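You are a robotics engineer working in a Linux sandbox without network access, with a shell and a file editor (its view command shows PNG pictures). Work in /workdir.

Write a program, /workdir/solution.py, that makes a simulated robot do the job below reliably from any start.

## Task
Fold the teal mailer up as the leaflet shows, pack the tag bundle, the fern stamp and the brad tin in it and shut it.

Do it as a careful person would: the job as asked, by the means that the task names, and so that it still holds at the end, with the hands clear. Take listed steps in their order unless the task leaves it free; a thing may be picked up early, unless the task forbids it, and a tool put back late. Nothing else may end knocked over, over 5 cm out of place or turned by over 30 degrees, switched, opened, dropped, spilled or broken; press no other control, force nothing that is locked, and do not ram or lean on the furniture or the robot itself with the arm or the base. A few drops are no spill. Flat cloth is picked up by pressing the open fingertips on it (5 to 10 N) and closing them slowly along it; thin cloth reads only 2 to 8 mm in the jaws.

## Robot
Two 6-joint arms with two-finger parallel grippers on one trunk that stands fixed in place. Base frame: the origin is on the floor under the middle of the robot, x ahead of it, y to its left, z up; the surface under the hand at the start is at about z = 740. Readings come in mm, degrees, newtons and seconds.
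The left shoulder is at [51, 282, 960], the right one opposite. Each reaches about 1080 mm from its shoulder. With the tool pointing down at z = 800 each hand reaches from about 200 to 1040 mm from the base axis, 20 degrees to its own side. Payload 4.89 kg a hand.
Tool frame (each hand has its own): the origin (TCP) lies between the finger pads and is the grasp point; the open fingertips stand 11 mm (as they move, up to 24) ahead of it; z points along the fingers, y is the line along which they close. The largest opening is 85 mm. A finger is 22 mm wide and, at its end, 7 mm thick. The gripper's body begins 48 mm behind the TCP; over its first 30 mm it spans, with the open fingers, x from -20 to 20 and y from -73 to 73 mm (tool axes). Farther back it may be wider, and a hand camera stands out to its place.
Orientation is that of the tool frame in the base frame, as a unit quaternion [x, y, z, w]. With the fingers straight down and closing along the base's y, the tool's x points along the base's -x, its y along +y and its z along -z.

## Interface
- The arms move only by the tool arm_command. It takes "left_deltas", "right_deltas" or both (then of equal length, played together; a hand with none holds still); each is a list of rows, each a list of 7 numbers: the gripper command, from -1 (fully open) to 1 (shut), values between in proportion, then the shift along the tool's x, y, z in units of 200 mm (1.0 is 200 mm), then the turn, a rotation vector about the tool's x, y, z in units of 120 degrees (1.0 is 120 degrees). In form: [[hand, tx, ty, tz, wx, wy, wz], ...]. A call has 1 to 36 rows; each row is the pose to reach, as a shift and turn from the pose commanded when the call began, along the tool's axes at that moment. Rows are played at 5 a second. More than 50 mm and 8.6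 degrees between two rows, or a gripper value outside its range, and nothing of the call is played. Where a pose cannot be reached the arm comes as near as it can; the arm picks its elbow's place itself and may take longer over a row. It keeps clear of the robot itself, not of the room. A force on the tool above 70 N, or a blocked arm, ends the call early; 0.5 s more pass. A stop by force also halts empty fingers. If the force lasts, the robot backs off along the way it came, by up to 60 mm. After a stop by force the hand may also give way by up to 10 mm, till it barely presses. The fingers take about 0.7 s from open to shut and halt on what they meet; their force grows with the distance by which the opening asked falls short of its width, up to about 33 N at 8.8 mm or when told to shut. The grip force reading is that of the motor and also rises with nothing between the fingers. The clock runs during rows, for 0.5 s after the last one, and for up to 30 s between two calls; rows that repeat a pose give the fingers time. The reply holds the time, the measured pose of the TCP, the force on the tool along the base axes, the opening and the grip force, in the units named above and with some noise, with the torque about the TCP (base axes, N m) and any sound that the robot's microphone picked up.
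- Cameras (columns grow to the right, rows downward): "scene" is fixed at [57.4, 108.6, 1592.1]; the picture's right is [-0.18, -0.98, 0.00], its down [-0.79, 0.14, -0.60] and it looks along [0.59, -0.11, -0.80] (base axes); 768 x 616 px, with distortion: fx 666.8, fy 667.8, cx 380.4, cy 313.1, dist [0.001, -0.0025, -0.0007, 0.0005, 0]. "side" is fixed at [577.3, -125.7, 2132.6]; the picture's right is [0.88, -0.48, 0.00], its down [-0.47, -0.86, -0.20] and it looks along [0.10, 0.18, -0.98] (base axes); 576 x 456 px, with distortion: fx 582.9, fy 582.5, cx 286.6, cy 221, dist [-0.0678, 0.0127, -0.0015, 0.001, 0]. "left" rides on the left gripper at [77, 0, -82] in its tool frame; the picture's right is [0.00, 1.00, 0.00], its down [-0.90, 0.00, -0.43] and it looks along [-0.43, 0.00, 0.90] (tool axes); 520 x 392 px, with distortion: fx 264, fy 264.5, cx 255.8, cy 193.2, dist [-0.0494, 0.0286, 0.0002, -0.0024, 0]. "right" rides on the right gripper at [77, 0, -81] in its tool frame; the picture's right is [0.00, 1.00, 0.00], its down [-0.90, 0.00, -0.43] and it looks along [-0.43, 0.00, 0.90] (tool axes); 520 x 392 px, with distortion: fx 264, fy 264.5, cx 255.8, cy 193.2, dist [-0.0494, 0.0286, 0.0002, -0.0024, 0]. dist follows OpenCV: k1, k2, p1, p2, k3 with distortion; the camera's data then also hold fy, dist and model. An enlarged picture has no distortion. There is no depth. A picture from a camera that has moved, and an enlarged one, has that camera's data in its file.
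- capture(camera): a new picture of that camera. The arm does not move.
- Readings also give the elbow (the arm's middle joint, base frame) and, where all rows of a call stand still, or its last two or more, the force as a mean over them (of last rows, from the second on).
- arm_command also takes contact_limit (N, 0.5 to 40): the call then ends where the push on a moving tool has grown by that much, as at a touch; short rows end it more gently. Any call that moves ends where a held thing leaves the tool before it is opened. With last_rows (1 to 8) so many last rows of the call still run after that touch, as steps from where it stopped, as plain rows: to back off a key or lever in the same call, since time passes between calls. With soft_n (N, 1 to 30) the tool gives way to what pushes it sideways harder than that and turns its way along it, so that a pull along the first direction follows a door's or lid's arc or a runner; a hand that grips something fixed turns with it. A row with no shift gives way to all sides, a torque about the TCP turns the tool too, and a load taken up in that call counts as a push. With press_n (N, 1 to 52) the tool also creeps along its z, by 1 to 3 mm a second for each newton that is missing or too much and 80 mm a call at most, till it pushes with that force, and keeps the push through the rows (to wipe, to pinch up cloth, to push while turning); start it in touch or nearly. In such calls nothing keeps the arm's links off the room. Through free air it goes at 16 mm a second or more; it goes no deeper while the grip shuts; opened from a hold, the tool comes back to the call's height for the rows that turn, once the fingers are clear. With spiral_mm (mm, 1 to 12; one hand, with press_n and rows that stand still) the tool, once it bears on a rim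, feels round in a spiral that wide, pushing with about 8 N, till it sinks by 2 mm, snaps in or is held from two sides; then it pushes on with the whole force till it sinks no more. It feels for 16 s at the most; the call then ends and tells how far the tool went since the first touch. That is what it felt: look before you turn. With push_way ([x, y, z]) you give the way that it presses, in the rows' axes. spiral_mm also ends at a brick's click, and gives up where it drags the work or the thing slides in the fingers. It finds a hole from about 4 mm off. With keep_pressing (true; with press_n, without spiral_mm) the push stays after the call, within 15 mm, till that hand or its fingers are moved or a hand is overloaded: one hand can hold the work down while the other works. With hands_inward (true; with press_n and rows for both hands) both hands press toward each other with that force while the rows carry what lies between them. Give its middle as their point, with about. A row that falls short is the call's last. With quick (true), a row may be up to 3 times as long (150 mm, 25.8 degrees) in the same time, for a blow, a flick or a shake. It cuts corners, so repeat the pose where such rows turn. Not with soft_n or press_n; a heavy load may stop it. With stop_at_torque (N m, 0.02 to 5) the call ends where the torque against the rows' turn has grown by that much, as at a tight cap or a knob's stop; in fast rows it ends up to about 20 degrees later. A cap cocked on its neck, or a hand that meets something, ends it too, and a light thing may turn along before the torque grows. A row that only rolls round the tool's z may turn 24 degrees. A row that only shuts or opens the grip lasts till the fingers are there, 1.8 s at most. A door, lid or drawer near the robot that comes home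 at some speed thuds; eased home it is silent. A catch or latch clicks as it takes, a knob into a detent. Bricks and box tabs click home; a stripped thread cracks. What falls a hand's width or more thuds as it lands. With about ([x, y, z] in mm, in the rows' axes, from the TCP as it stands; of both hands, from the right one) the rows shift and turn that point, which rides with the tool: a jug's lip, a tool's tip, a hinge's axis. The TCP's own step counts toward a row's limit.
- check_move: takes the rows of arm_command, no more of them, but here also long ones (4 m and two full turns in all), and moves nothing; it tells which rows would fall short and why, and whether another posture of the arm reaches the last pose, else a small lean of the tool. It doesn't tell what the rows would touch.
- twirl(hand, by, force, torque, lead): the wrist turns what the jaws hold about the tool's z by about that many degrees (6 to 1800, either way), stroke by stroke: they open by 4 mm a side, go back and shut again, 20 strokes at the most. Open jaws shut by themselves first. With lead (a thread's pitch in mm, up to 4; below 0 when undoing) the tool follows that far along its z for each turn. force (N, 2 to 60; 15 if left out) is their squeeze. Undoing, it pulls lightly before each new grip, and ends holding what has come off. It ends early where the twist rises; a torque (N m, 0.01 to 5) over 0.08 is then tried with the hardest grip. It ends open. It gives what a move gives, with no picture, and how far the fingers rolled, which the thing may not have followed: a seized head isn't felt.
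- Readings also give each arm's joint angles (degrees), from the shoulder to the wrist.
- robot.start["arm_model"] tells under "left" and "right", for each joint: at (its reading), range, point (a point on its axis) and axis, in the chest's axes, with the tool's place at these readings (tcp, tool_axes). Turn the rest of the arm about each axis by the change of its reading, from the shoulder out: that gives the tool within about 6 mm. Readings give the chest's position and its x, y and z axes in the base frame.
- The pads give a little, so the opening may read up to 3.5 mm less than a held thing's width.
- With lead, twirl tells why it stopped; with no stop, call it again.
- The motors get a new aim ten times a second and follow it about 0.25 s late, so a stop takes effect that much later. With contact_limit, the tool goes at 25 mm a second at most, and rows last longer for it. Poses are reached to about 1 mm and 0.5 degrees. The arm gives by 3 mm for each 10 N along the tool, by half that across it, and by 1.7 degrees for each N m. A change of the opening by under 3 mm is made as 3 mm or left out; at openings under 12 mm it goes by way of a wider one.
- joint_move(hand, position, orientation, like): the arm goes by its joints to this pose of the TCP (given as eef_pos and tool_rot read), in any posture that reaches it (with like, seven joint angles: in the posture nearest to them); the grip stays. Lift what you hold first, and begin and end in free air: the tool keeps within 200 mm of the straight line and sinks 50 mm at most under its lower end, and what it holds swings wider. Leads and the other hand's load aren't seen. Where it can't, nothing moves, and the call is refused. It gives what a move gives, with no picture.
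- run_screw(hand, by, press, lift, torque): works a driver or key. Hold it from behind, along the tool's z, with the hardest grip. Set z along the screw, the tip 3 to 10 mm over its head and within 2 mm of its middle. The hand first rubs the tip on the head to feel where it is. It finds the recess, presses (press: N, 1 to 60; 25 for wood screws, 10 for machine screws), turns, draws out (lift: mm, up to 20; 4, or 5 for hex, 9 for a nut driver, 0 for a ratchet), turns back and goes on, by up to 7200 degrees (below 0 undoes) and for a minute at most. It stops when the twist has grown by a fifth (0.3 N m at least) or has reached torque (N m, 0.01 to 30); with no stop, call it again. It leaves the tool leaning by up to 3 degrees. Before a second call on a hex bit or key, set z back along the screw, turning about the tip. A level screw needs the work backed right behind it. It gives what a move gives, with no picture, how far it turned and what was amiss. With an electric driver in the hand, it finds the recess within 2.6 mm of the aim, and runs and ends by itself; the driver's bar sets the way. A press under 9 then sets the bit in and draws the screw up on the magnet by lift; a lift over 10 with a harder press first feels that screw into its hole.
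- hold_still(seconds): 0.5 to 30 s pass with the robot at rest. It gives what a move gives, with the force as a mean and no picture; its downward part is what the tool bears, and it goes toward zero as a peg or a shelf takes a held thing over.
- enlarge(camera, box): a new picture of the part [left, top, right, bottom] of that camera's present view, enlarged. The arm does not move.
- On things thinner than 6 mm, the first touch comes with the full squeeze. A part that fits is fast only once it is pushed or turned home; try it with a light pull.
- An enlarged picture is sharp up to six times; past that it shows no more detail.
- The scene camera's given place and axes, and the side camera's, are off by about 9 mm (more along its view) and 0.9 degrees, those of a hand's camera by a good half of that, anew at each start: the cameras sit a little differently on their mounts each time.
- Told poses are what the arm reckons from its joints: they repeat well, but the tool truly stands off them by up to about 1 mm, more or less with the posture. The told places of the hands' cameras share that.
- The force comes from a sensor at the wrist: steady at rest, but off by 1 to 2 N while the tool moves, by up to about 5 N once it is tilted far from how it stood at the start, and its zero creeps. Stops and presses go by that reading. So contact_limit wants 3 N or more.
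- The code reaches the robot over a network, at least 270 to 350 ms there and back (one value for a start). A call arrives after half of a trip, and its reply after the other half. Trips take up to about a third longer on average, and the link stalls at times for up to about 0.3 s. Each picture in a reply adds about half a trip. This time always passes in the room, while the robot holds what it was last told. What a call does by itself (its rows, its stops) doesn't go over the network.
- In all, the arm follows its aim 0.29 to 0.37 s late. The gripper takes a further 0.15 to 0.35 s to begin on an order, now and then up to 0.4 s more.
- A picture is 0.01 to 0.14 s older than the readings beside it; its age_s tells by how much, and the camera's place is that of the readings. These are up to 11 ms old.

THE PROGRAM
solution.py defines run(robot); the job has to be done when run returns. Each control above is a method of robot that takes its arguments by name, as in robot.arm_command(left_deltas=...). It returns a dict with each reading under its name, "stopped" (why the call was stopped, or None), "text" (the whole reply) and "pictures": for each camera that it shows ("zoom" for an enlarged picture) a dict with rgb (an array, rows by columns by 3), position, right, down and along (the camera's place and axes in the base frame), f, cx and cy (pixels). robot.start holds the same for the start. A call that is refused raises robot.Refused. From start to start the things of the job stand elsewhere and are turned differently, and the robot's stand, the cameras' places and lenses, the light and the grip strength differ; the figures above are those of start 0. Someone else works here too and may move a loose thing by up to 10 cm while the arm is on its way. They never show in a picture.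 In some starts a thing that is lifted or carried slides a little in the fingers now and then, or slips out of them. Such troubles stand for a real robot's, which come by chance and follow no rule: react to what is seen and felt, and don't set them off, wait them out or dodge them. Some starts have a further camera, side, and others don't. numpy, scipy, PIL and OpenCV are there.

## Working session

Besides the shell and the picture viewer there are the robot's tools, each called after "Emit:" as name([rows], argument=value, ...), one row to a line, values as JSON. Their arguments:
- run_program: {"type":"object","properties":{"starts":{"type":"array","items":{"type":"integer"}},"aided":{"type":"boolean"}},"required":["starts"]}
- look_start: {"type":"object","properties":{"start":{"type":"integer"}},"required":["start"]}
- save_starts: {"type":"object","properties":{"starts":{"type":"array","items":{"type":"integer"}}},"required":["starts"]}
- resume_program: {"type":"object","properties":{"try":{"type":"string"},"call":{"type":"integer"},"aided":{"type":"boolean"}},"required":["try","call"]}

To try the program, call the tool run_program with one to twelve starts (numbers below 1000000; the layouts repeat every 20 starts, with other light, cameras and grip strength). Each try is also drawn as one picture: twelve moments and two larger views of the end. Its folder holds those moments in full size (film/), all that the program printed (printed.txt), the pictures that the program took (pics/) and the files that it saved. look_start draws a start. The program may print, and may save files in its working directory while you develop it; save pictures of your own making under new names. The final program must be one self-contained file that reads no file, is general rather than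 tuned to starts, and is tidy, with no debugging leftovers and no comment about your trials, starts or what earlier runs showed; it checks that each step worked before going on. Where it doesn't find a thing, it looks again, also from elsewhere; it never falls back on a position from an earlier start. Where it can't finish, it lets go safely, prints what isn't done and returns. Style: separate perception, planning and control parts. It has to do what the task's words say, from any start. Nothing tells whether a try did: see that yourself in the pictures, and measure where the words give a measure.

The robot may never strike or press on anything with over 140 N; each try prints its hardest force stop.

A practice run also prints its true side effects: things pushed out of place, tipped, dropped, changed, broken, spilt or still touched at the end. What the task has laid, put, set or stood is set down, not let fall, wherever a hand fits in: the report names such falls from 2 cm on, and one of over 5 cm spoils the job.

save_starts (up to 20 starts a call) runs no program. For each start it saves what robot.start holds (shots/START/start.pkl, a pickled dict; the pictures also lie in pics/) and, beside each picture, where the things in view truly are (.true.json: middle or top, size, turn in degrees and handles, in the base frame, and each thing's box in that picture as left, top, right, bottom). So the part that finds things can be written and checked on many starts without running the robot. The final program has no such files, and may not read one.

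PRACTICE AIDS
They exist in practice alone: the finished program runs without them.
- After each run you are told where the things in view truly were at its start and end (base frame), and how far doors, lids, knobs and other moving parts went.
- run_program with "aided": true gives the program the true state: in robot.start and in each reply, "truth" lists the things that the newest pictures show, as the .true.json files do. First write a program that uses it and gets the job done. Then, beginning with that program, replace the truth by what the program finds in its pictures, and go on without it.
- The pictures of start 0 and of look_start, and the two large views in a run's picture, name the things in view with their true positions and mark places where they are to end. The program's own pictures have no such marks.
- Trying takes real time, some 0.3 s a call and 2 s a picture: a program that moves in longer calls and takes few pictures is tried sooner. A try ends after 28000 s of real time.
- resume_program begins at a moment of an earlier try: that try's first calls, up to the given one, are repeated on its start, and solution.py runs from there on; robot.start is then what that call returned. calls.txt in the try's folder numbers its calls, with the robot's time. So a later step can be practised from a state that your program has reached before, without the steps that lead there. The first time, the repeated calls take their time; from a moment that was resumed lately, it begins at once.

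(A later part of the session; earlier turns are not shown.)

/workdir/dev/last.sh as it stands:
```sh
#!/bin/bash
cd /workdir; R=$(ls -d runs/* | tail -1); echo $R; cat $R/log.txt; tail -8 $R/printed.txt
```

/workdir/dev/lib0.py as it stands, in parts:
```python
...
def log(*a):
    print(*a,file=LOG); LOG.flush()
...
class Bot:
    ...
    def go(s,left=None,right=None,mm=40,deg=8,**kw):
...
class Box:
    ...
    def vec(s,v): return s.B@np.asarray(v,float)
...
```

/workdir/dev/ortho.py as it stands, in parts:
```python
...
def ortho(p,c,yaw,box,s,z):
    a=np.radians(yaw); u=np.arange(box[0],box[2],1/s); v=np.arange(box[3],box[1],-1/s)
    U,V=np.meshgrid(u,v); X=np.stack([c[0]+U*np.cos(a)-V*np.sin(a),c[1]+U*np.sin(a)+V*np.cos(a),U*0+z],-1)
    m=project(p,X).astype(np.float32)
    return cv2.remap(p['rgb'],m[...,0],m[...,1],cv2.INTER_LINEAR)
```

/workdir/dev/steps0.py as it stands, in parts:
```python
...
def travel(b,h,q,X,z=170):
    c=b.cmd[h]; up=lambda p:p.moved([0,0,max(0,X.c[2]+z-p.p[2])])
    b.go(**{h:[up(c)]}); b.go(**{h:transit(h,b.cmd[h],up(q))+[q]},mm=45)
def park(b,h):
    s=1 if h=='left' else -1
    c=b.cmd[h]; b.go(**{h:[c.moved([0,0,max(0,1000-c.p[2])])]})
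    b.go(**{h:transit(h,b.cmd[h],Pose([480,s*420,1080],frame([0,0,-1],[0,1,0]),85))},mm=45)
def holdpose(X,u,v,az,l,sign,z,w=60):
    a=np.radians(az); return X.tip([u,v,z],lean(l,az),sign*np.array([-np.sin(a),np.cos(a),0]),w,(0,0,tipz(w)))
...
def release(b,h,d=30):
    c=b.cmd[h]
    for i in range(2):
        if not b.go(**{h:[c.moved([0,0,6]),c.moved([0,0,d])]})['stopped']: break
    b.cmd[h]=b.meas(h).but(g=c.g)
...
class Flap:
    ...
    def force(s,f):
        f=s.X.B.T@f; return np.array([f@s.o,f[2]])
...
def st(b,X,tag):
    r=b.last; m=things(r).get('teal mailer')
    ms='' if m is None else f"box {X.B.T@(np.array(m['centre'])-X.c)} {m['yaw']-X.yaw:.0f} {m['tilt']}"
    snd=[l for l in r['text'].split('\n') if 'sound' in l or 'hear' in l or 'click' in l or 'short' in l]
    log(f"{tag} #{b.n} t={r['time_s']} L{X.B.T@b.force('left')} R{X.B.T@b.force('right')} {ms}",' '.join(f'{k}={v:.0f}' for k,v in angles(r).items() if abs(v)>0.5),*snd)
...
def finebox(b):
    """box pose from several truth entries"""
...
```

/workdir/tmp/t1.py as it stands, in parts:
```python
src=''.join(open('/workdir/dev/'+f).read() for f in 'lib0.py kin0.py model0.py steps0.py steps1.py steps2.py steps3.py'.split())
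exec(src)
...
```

View /workdir/tmp/g.png

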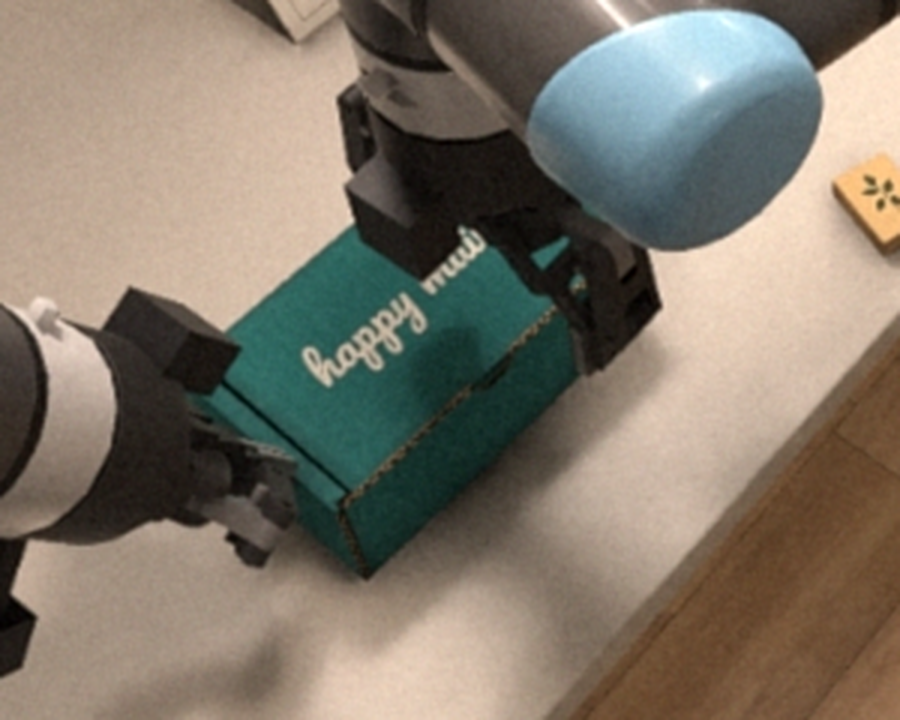

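```bash
cd /workdir; cat dev/ortho.py; ls tmp | head -50; python3 - <<'EOF'
import pickle,numpy as np,cv2,sys,json
sys.path.insert(0,'dev')
s=pickle.load(open('shots/0/start.pkl','rb'))
print(s.keys()); print({k:(v.shape if hasattr(v,'shape') else v) for k,v in s['pictures']['left'].items()})
print(s['arm_model']['right'] if 'arm_model' in s else None)
EOF
```

```text
import numpy as np,cv2,pickle
def project(p,X):
    d=X-p['position']; z=d@p['along']; x=d@p['right']/z; y=d@p['down']/z
    if 'dist' in p:
        k1,k2,p1,p2,k3=p['dist']; r2=x*x+y*y; f=1+k1*r2+k2*r2*r2+k3*r2**3
        x,y=x*f+2*p1*x*y+p2*(r2+2*x*x),y*f+p1*(r2+2*y*y)+2*p2*x*y
    return np.stack([p['f']*x+p['cx'],p.get('fy',p['f'])*y+p['cy']],-1)
def ortho(p,c,yaw,box,s,z):
    a=np.radians(yaw); u=np.arange(box[0],box[2],1/s); v=np.arange(box[3],box[1],-1/s)
    U,V=np.meshgrid(u,v); X=np.stack([c[0]+U*np.cos(a)-V*np.sin(a),c[1]+U*np.sin(a)+V*np.cos(a),U*0+z],-1)
    m=project(p,X).astype(np.float32)
    return cv2.remap(p['rgb'],m[...,0],m[...,1],cv2.INTER_LINEAR)
g.png
leaf.png
log.txt
o.png
sheet0.png
sheet12.png
sheet18.png
sheet6.png
sides0.png
sides1.png
t.py
t1.py
dict_keys(['stopped', 'text', 'time_s', 'left_eef_pos', 'left_tool_rot', 'left_contact_force', 'left_moment', 'left_opening', 'left_grasp_force', 'left_joint angles', 'left_elbow', 'right_eef_pos', 'right_tool_rot', 'right_contact_force', 'right_moment', 'right_opening', 'right_grasp_force', 'right_joint angles', 'right_elbow', 'chest position', 'chest axes', 'pictures', 'arm_model'])
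{'position': (3,), 'right': (3,), 'down': (3,), 'along': (3,), 'f': 264.0, 'cx': 255.8, 'cy': 193.2, 'fy': 264.5, 'dist': (5,), 'model': 'radial', 'age_s': 0.132, 'rgb': (392, 520, 3)}
{'at': [11.12, 21.76, 0.0, 83.52, 105.29, 90.06, 11.03], 'range': [[-170.0, 170.0], [-95.0, 112.0], [0.0, 0.0], [2.0, 164.0], [-66.0, 273.0], [-170.0, 170.0], [-175.0, 175.0]], 'point': [[60.0, -420.0, 0.0], [33.4, -284.6, 0.0], [33.4, -284.6, 0.0], [213.2, -382.7, 394.7], [584.3, -309.8, 291.4], [559.8, -185.2, 291.4], [657.9, -166.0, 191.4]], 'axis': [[0.0, 0.0, 1.0], [-0.1929, 0.9812, 0.0], [0.0, 0.0, 0.0], [-0.1929, 0.9812, 0.0], [0.1929, -0.9812, 0.0], [-0.9812, -0.1929, 0.0], [0.0002, -0.001, -1.0]], 'slides': [False, False, False, False, False, False, False], 'tcp': [658.0, -166.2, 49.4], 'tool_axes': [[-1.0, -0.0016, -0.0002], [-0.0016, 1.0, -0.001], [0.0002, -0.001, -1.0]]}
```

```bash
cd /workdir; cat > tmp/t2.py <<'EOF'
import pickle,numpy as np,cv2,sys,json
sys.path.insert(0,'/workdir/dev')
from ortho import *
tiles=[]
for n in range(20):
    s=pickle.load(open(f'/workdir/shots/{n}/start.pkl','rb'))
    T={x['name']:x for x in json.load(open(f'/workdir/shots/{n}/pics/000_side.true.json'))['things']}
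    m=T.get('teal mailer') or {x['name']:x for x in json.load(open(f'/workdir/shots/{n}/pics/000_scene.true.json'))['things']}['teal mailer']
    im=ortho(s['pictures']['side'],m['centre'],m['yaw'],(-450,-300,850,550),0.3,740)
    cv2.putText(im,str(n),(5,20),0,.7,(255,0,0),2)
    a=np.radians(m['yaw']); R=np.array([[np.cos(a),-np.sin(a)],[np.sin(a),np.cos(a)]])
    for p in ((60,420),(60,-420)):
        q=R.T@(np.array(p)-m['centre'][:2]); 
        cv2.circle(im,(int(np.clip((q[0]+450)*.3,3,386)),int(np.clip((550-q[1])*.3,3,251))),5,(255,0,0) if p[1]>0 else (0,0,255),-1)
    tiles.append(im)
im=np.vstack([np.hstack(tiles[i*4:i*4+4]) for i in range(5)])
cv2.imwrite('/workdir/tmp/o.png',im[...,::-1]); print(im.shape)
EOF
python3 tmp/t2.py
```

```text
(1275, 1560, 3)
```

View /workdir/tmp/o.png

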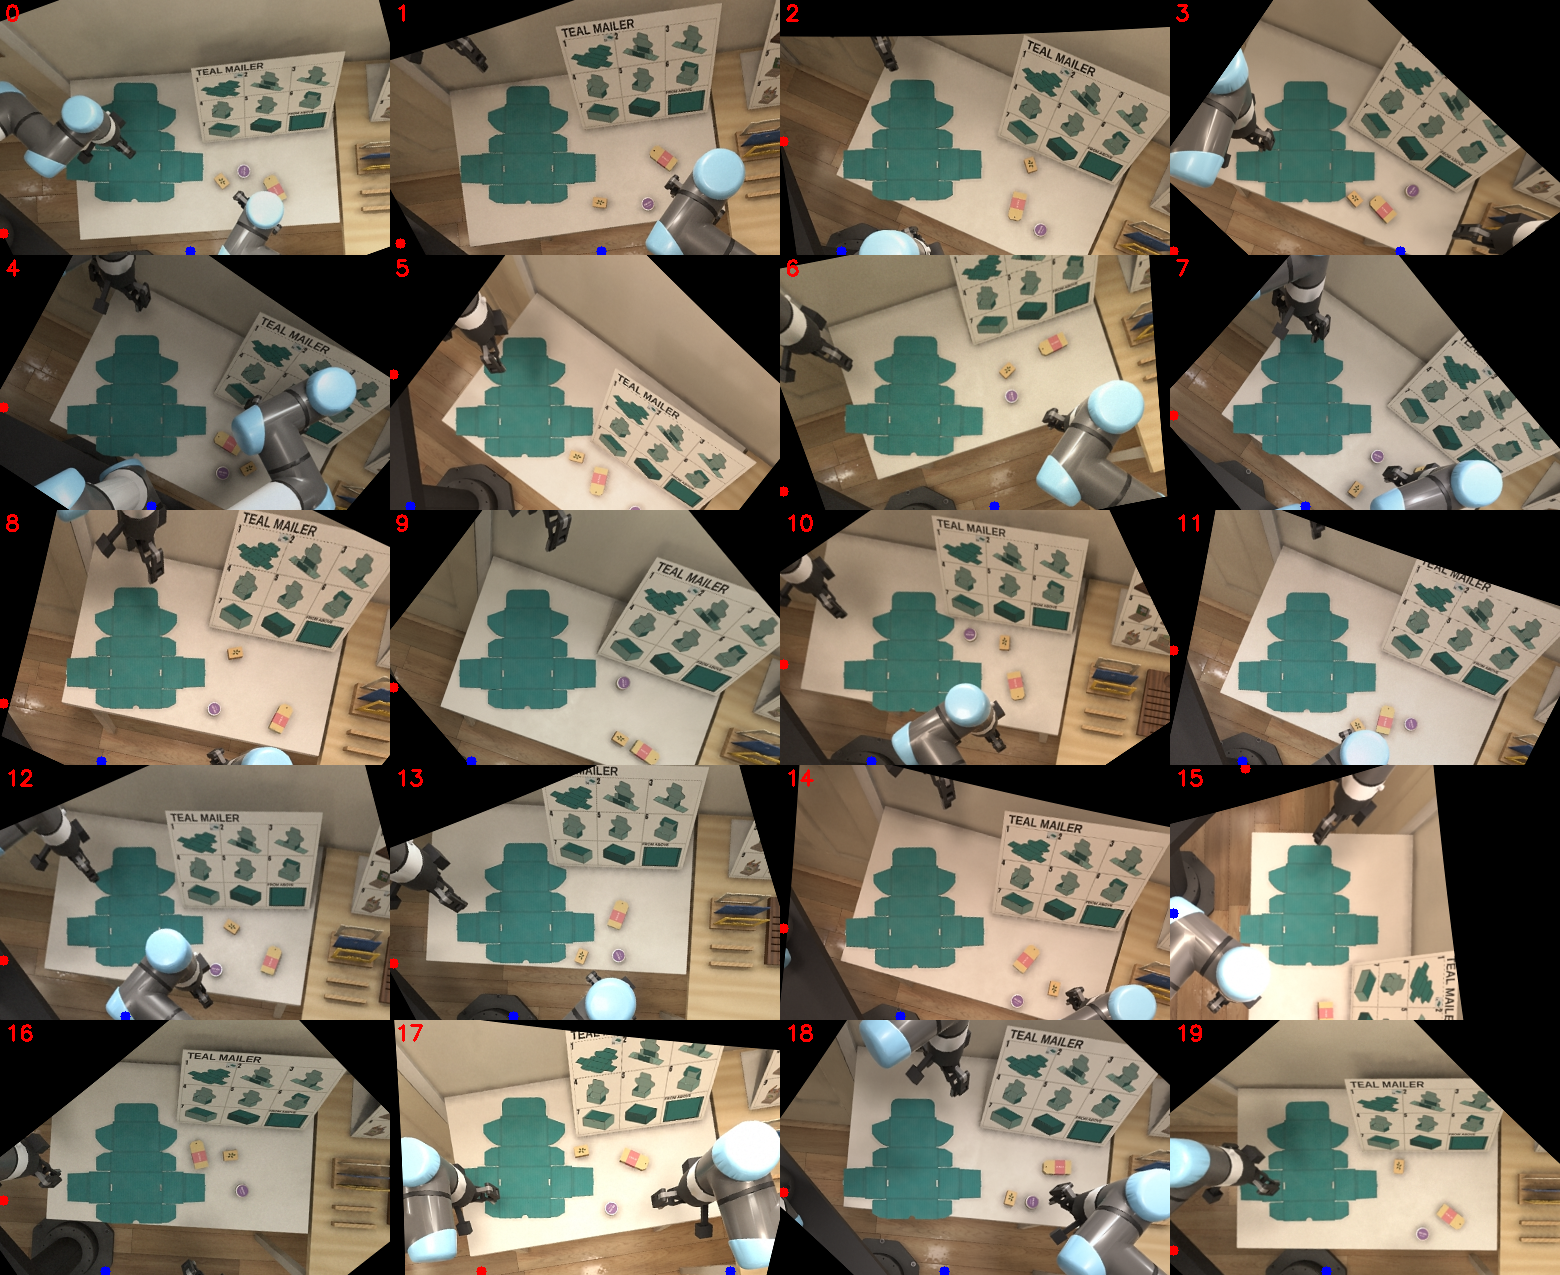

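```bash
cd /workdir/dev; cat > e26.py <<'EOF'
def run(robot):
    b=Bot(robot); park(b,'left'); park(b,'right'); X=finebox(b); h='left'
    for z,d,dy,mm in ((-0.5,(0,30),0,6),(-3,(-30,0),0,6),(1.2,(30,0),0,6),(-0.5,(0,-30),0,2),(-0.5,(0,0),-10,6),(-3,(0,0),10,6)):
        Y=Box(X.c+X.vec([d[0],d[1],0]),X.yaw+dy)
        P=lambda B,z:holdpose(B,0,60,90,0,1,z,80)
        travel(b,h,P(X,9),X,60); b.go(**{h:[P(X,9)]*2}); f0=b.force(h); b.go(**{h:[P(X,3),P(X,z),P(X,z),P(X,z)]}); log('press',z,X.B.T@(b.force(h)-f0))
        b.go(**{h:[P(Y,z)]*2},mm=mm,deg=2); log('after',X.B.T@(b.force(h)-f0),b.last['left_moment']); release(b,h)
        Z=finebox(b); log('wanted',d,dy,'got',X.B.T@(Z.c-X.c),round(Z.yaw-X.yaw,1)); X=Z
EOF
./mk.sh lib0.py kin0.py model0.py steps0.py steps1.py steps2.py steps3.py e26.py
```

```text
(no output)
```

Emit:
run_program(starts=[16], aided=true)

```text
start 16: the program ran to its end; ended at 74 s after 47 calls; force stops 0; side effects: none; picture: runs/042_start16/film.png
truly, at the start (base frame, mm): teal mailer middle [587.0, 16.0, 741.0], turned -42.0 degrees; tag bundle middle [813.0, -40.0, 748.0], turned -119.0 degrees; teal mailer inside top [589.0, 19.0, 743.0], turned -42.0 degrees; fern stamp middle [889.0, -111.0, 748.0], turned -36.0 degrees; brad tin middle [840.0, -223.0, 748.0], turned -110.0 degrees; teal mailer right front ear middle [611.0, -118.0, 741.0], turned to -0.0 degrees (shut 90.0, open 0.0); teal mailer right inner wall middle [731.0, -114.0, 741.0], turned to -0.0 degrees (shut 90.0, open 0.0); teal mailer right wall top middle [705.0, -90.0, 741.0], turned to -0.0 degrees (shut 90.0, open 0.0); teal mailer left back ear middle [562.0, 150.0, 741.0], turned to 0.0 degrees (shut 90.0, open 0.0); teal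 mailer right outer wall middle [677.0, -66.0, 741.0], turned to -0.0 degrees (shut 90.0, open 0.0); teal mailer left inner wall middle [442.0, 146.0, 741.0], turned to -0.0 degrees (shut 90.0, open 0.0); teal mailer left wall top middle [469.0, 122.0, 741.0], turned to -0.0 degrees (shut 90.0, open 0.0); teal mailer left lid wing middle [623.0, 209.0, 741.0], turned to 0.0 degrees (shut 90.0, open 0.0); teal mailer left outer wall middle [496.0, 98.0, 741.0], turned to -0.0 degrees (shut 90.0, open 0.0); teal mailer front wall middle [530.0, -47.0, 741.0], turned to 0.0 degrees (shut 90.0, open 0.0); teal mailer back wall middle [644.0, 79.0, 741.0], turned to -0.0 degrees (shut 90.0, open 0.0)
truly, at the end (base frame, mm): teal mailer middle [585.0, 18.0, 742.0], turned -43.0 degrees; tag bundle middle [816.0, -38.0, 748.0], turned -119.0 degrees; teal mailer inside top [587.0, 21.0, 743.0], turned -43.0 degrees; fern stamp middle [889.0, -111.0, 748.0], turned -36.0 degrees; brad tin middle [840.0, -223.0, 748.0], turned -110.0 degrees; teal mailer back wall middle [643.0, 80.0, 741.0], turned to 0.0 degrees (shut 90.0, open 0.0); teal mailer left back ear middle [563.0, 152.0, 742.0], turned to 0.4 degrees (shut 90.0, open 0.0); teal mailer lid middle [700.0, 141.0, 742.0], turned to 0.0 degrees (shut 90.0, open 0.0); teal mailer right back ear middle [720.0, 5.0, 742.0], turned to 0.1 degrees (shut 90.0, open 0.0); teal mailer left outer wall middle [496.0, 101.0, 742.0], turned to 0.1 degrees (shut 90.0, open 0.0); teal mailer right outer wall middle [674.0, -66.0, 742.0], turned to 0.0 degrees (shut 90.0, open 0.0); teal mailer front wall middle [527.0, -44.0, 742.0], turned to 0.0 degrees (shut 90.0, open 0.0); teal mailer left lid wing middle [625.0, 210.0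, 742.0], turned to 0.1 degrees (shut 90.0, open 0.0); teal mailer right lid wing middle [774.0, 71.0, 742.0], turned to 0.1 degrees (shut 90.0, open 0.0); teal mailer left wall top middle [469.0, 127.0, 742.0], turned to -0.0 degrees (shut 90.0, open 0.0); teal mailer left front ear middle [449.0, 31.0, 742.0], turned to 0.0 degrees (shut 90.0, open 0.0)
truly, parts that move: teal mailer right front ear turns from 90 (shut) to 0 (open) degrees: -0 at the start, -0 to -0 on the way, 0 at the end; teal mailer right inner wall turns from 90 (shut) to 0 (open) degrees: -0 at the start, -0 to -0 on the way, -0 at the end; teal mailer right wall top turns from 90 (shut) to 0 (open) degrees: -0 at the start, -0 to 0.1 on the way, 0 at the end; teal mailer left back ear turns from 90 (shut) to 0 (open) degrees: 0 at the start, 0 to 0.4 on the way, 0.4 at the end; teal mailer right outer wall turns from 90 (shut) to 0 (open) degrees: -0 at the start, -0 to 0.5 on the way, 0 at the end; teal mailer left inner wall turns from 90 (shut) to 0 (open) degrees: -0 at the start, -0 to -0 on the way, -0 at the end; teal mailer left wall top turns from 90 (shut) to 0 (open) degrees: -0 at the start, -0 to -0 on the way, -0 at the end; teal mailer left lid wing turns from 90 (shut) to 0 (open) degrees: 0 at the start, 0 to 0.1 on the way, 0.1 at the end
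```

```bash
cd /workdir; dev/last.sh | cut -c1-220
```

```text
runs/042_start16
box [587.  16.] -42.0 1
press -0.5 [-1.5 -0.4  5.7]
after [-0.4 -2.8  7.3] [0.02, 0.04, 0.0]
box [600.2  31.6] -42.98 5
wanted (0, 30) 0 got [-0.6 20.4  0. ] -1.0
press -3 [-2.8 -1.1 12. ]
after [4.  0.3 9.5] [-0.29, -0.23, 0.0]
box [590.8  40.6] -42.98 5
wanted (-30, 0) 0 got [-13.    0.2   0. ] 0.0
press 1.2 [-1.2 -0.6  4.4]
after [-2.5 -0.1  4.8] [-0.01, -0.01, 0.02]
box [598.6  33.6] -42.98 5
wanted (30, 0) 0 got [10.5  0.2  0. ] 0.0
press -0.5 [-0.5 -0.6  6.9]
after [-0.1  3.5  6.3] [0.01, 0.09, -0.01]
box [583.2  16. ] -42.98 5
wanted (0, -30) 0 got [  0.7 -23.4   0. ] 0.0
press -0.5 [-0.9 -0.5  7.3]
after [-2.1 -0.8  6.4] [0.08, 0.13, 0.12]
box [586.   15.2] -44.15 5
wanted (0, 0) -10 got [2.6 1.3 0. ] -1.2
press -3 [-1.8 -1.3 11.4]
after [ 3.3 -0.7  8.8] [-0.13, -0.12, -0.19]
box [584.6  17.6] -42.98 5
wanted (0, 0) 10 got [-2.7  0.7  0. ] 1.2
```

```bash
cd /workdir; cat > tmp/t3.py <<'EOF'
import pickle,numpy as np,cv2,sys,json
sys.path.insert(0,'/workdir/dev')
from ortho import *
np.set_printoptions(precision=2,suppress=True,linewidth=200)
for n in range(20):
    s=pickle.load(open(f'/workdir/shots/{n}/start.pkl','rb')); out=f'{n:2d} '
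    T={}
    for c in ('side','scene'): T.update({x['name']:x for x in json.load(open(f'/workdir/shots/{n}/pics/000_{c}.true.json'))['things']})
    m=T['teal mailer']
    for c in ('side','scene','left','right'):
        im=ortho(s['pictures'][c],m['centre'],m['yaw'],(-60,-60,60,160),0.5,743).reshape(-1,3).astype(float)
        k=(im[:,1]>1.5*im[:,0])&(im[:,1]>30)
        out+=f'{c[:2]} {np.median(im[k],0).astype(int) if k.sum()>300 else "-"} '
        if c=='side': out+=f'sd {im[k].std(0).round(0)} '
    print(out, m['foot_top_z'])
EOF
python3 tmp/t3.py; python3 -c "
import pickle,cv2,numpy as np
p=pickle.load(open('/workdir/runs/041_start13/e.pkl','rb')); q=pickle.load(open('/workdir/shots/0/start.pkl','rb'))['pictures']['left']
cv2.imwrite('/workdir/tmp/o.png',cv2.resize(np.hstack([p['rgb'],q['rgb']]),None,fx=1.5,fy=1.5,interpolation=cv2.INTER_CUBIC)[...,::-1])"
```

```text
 0 si [50 98 91] sd [ 6. 11. 10.] sc [ 59 114 104] le [ 55 107 100] ri -  [740.0, 743.0]
 1 si [50 92 83] sd [4. 6. 5.] sc [48 93 85] le [54 99 90] ri -  [740.0, 743.0]
 2 si [ 58 107  95] sd [4. 6. 5.] sc [53 98 89] le [ 57 107  96] ri [ 56 105  95]  [740.0, 743.0]
 3 si [ 58 104  93] sd [3. 5. 5.] sc [ 66 122 113] le [ 59 109  99] ri [ 59 108  96]  [740.0, 743.0]
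 4 si [36 74 70] sd [2. 3. 3.] sc [ 67 123 114] le [ 62 118 109] ri [ 60 113 107]  [740.0, 743.0]
 5 si [ 70 125 113] sd [5. 9. 8.] sc [ 78 141 128] le [ 83 146 129] ri [ 94 166 152]  [740.0, 743.0]
 6 si [ 60 114 100] sd [4. 5. 5.] sc [ 67 125 112] le [ 71 124 107] ri -  [740.0, 743.0]
 7 si [ 58 111 106] sd [3. 5. 5.] sc [ 63 118 113] le [ 82 150 145] ri [ 70 125 116]  [740.0, 743.0]
 8 si [ 67 120 110] sd [3. 5. 5.] sc [ 64 117 108] le [ 58 105  95] ri -  [740.0, 743.0]
 9 si [ 53 105  99] sd [3. 5. 5.] sc [ 55 106 100] le [ 60 102  90] ri [ 64 115 105]  [740.0, 743.0]
10 si [ 61 110  98] sd [3. 4. 4.] sc [ 54 108  99] le [ 61 115 103] ri [54 98 85]  [740.0, 743.0]
11 si [ 68 127 120] sd [4. 6. 6.] sc [ 72 130 120] le [ 83 149 138] ri [ 79 149 138]  [740.0, 743.0]
12 si [ 54 105 102] sd [5. 8. 9.] sc [ 58 107 101] le [ 58 107 101] ri [43 82 76]  [740.0, 743.0]
13 si [ 61 117 110] sd [3. 6. 6.] sc [ 67 121 111] le [ 58 104  96] ri [ 71 128 120]  [740.0, 743.0]
14 si [ 64 112 101] sd [4. 6. 6.] sc [ 66 117 106] le [ 69 123 113] ri -  [740.0, 743.0]
15 si [ 84 148 135] sd [4. 4. 5.] sc [ 79 141 131] le [ 76 146 140] ri [ 73 133 123]  [740.0, 743.0]
16 si [ 50 101  95] sd [3. 4. 4.] sc [ 61 111 100] le [ 67 114  99] ri [ 60 112 100]  [740.0, 743.0]
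17 si [ 81 148 133] sd [4. 6. 6.] sc [ 72 129 115] le [ 74 131 116] ri [ 73 134 123]  [740.0, 743.0]
18 si [ 61 116 110] sd [5. 8. 8.] sc [ 71 121 107] le [ 60 108 100] ri -  [740.0, 743.0]
19 si [ 62 116 104] sd [ 6. 11. 11.] sc [ 61 110  99] le [ 64 120 108] ri [ 65 122 111]  [740.0, 743.0]
```

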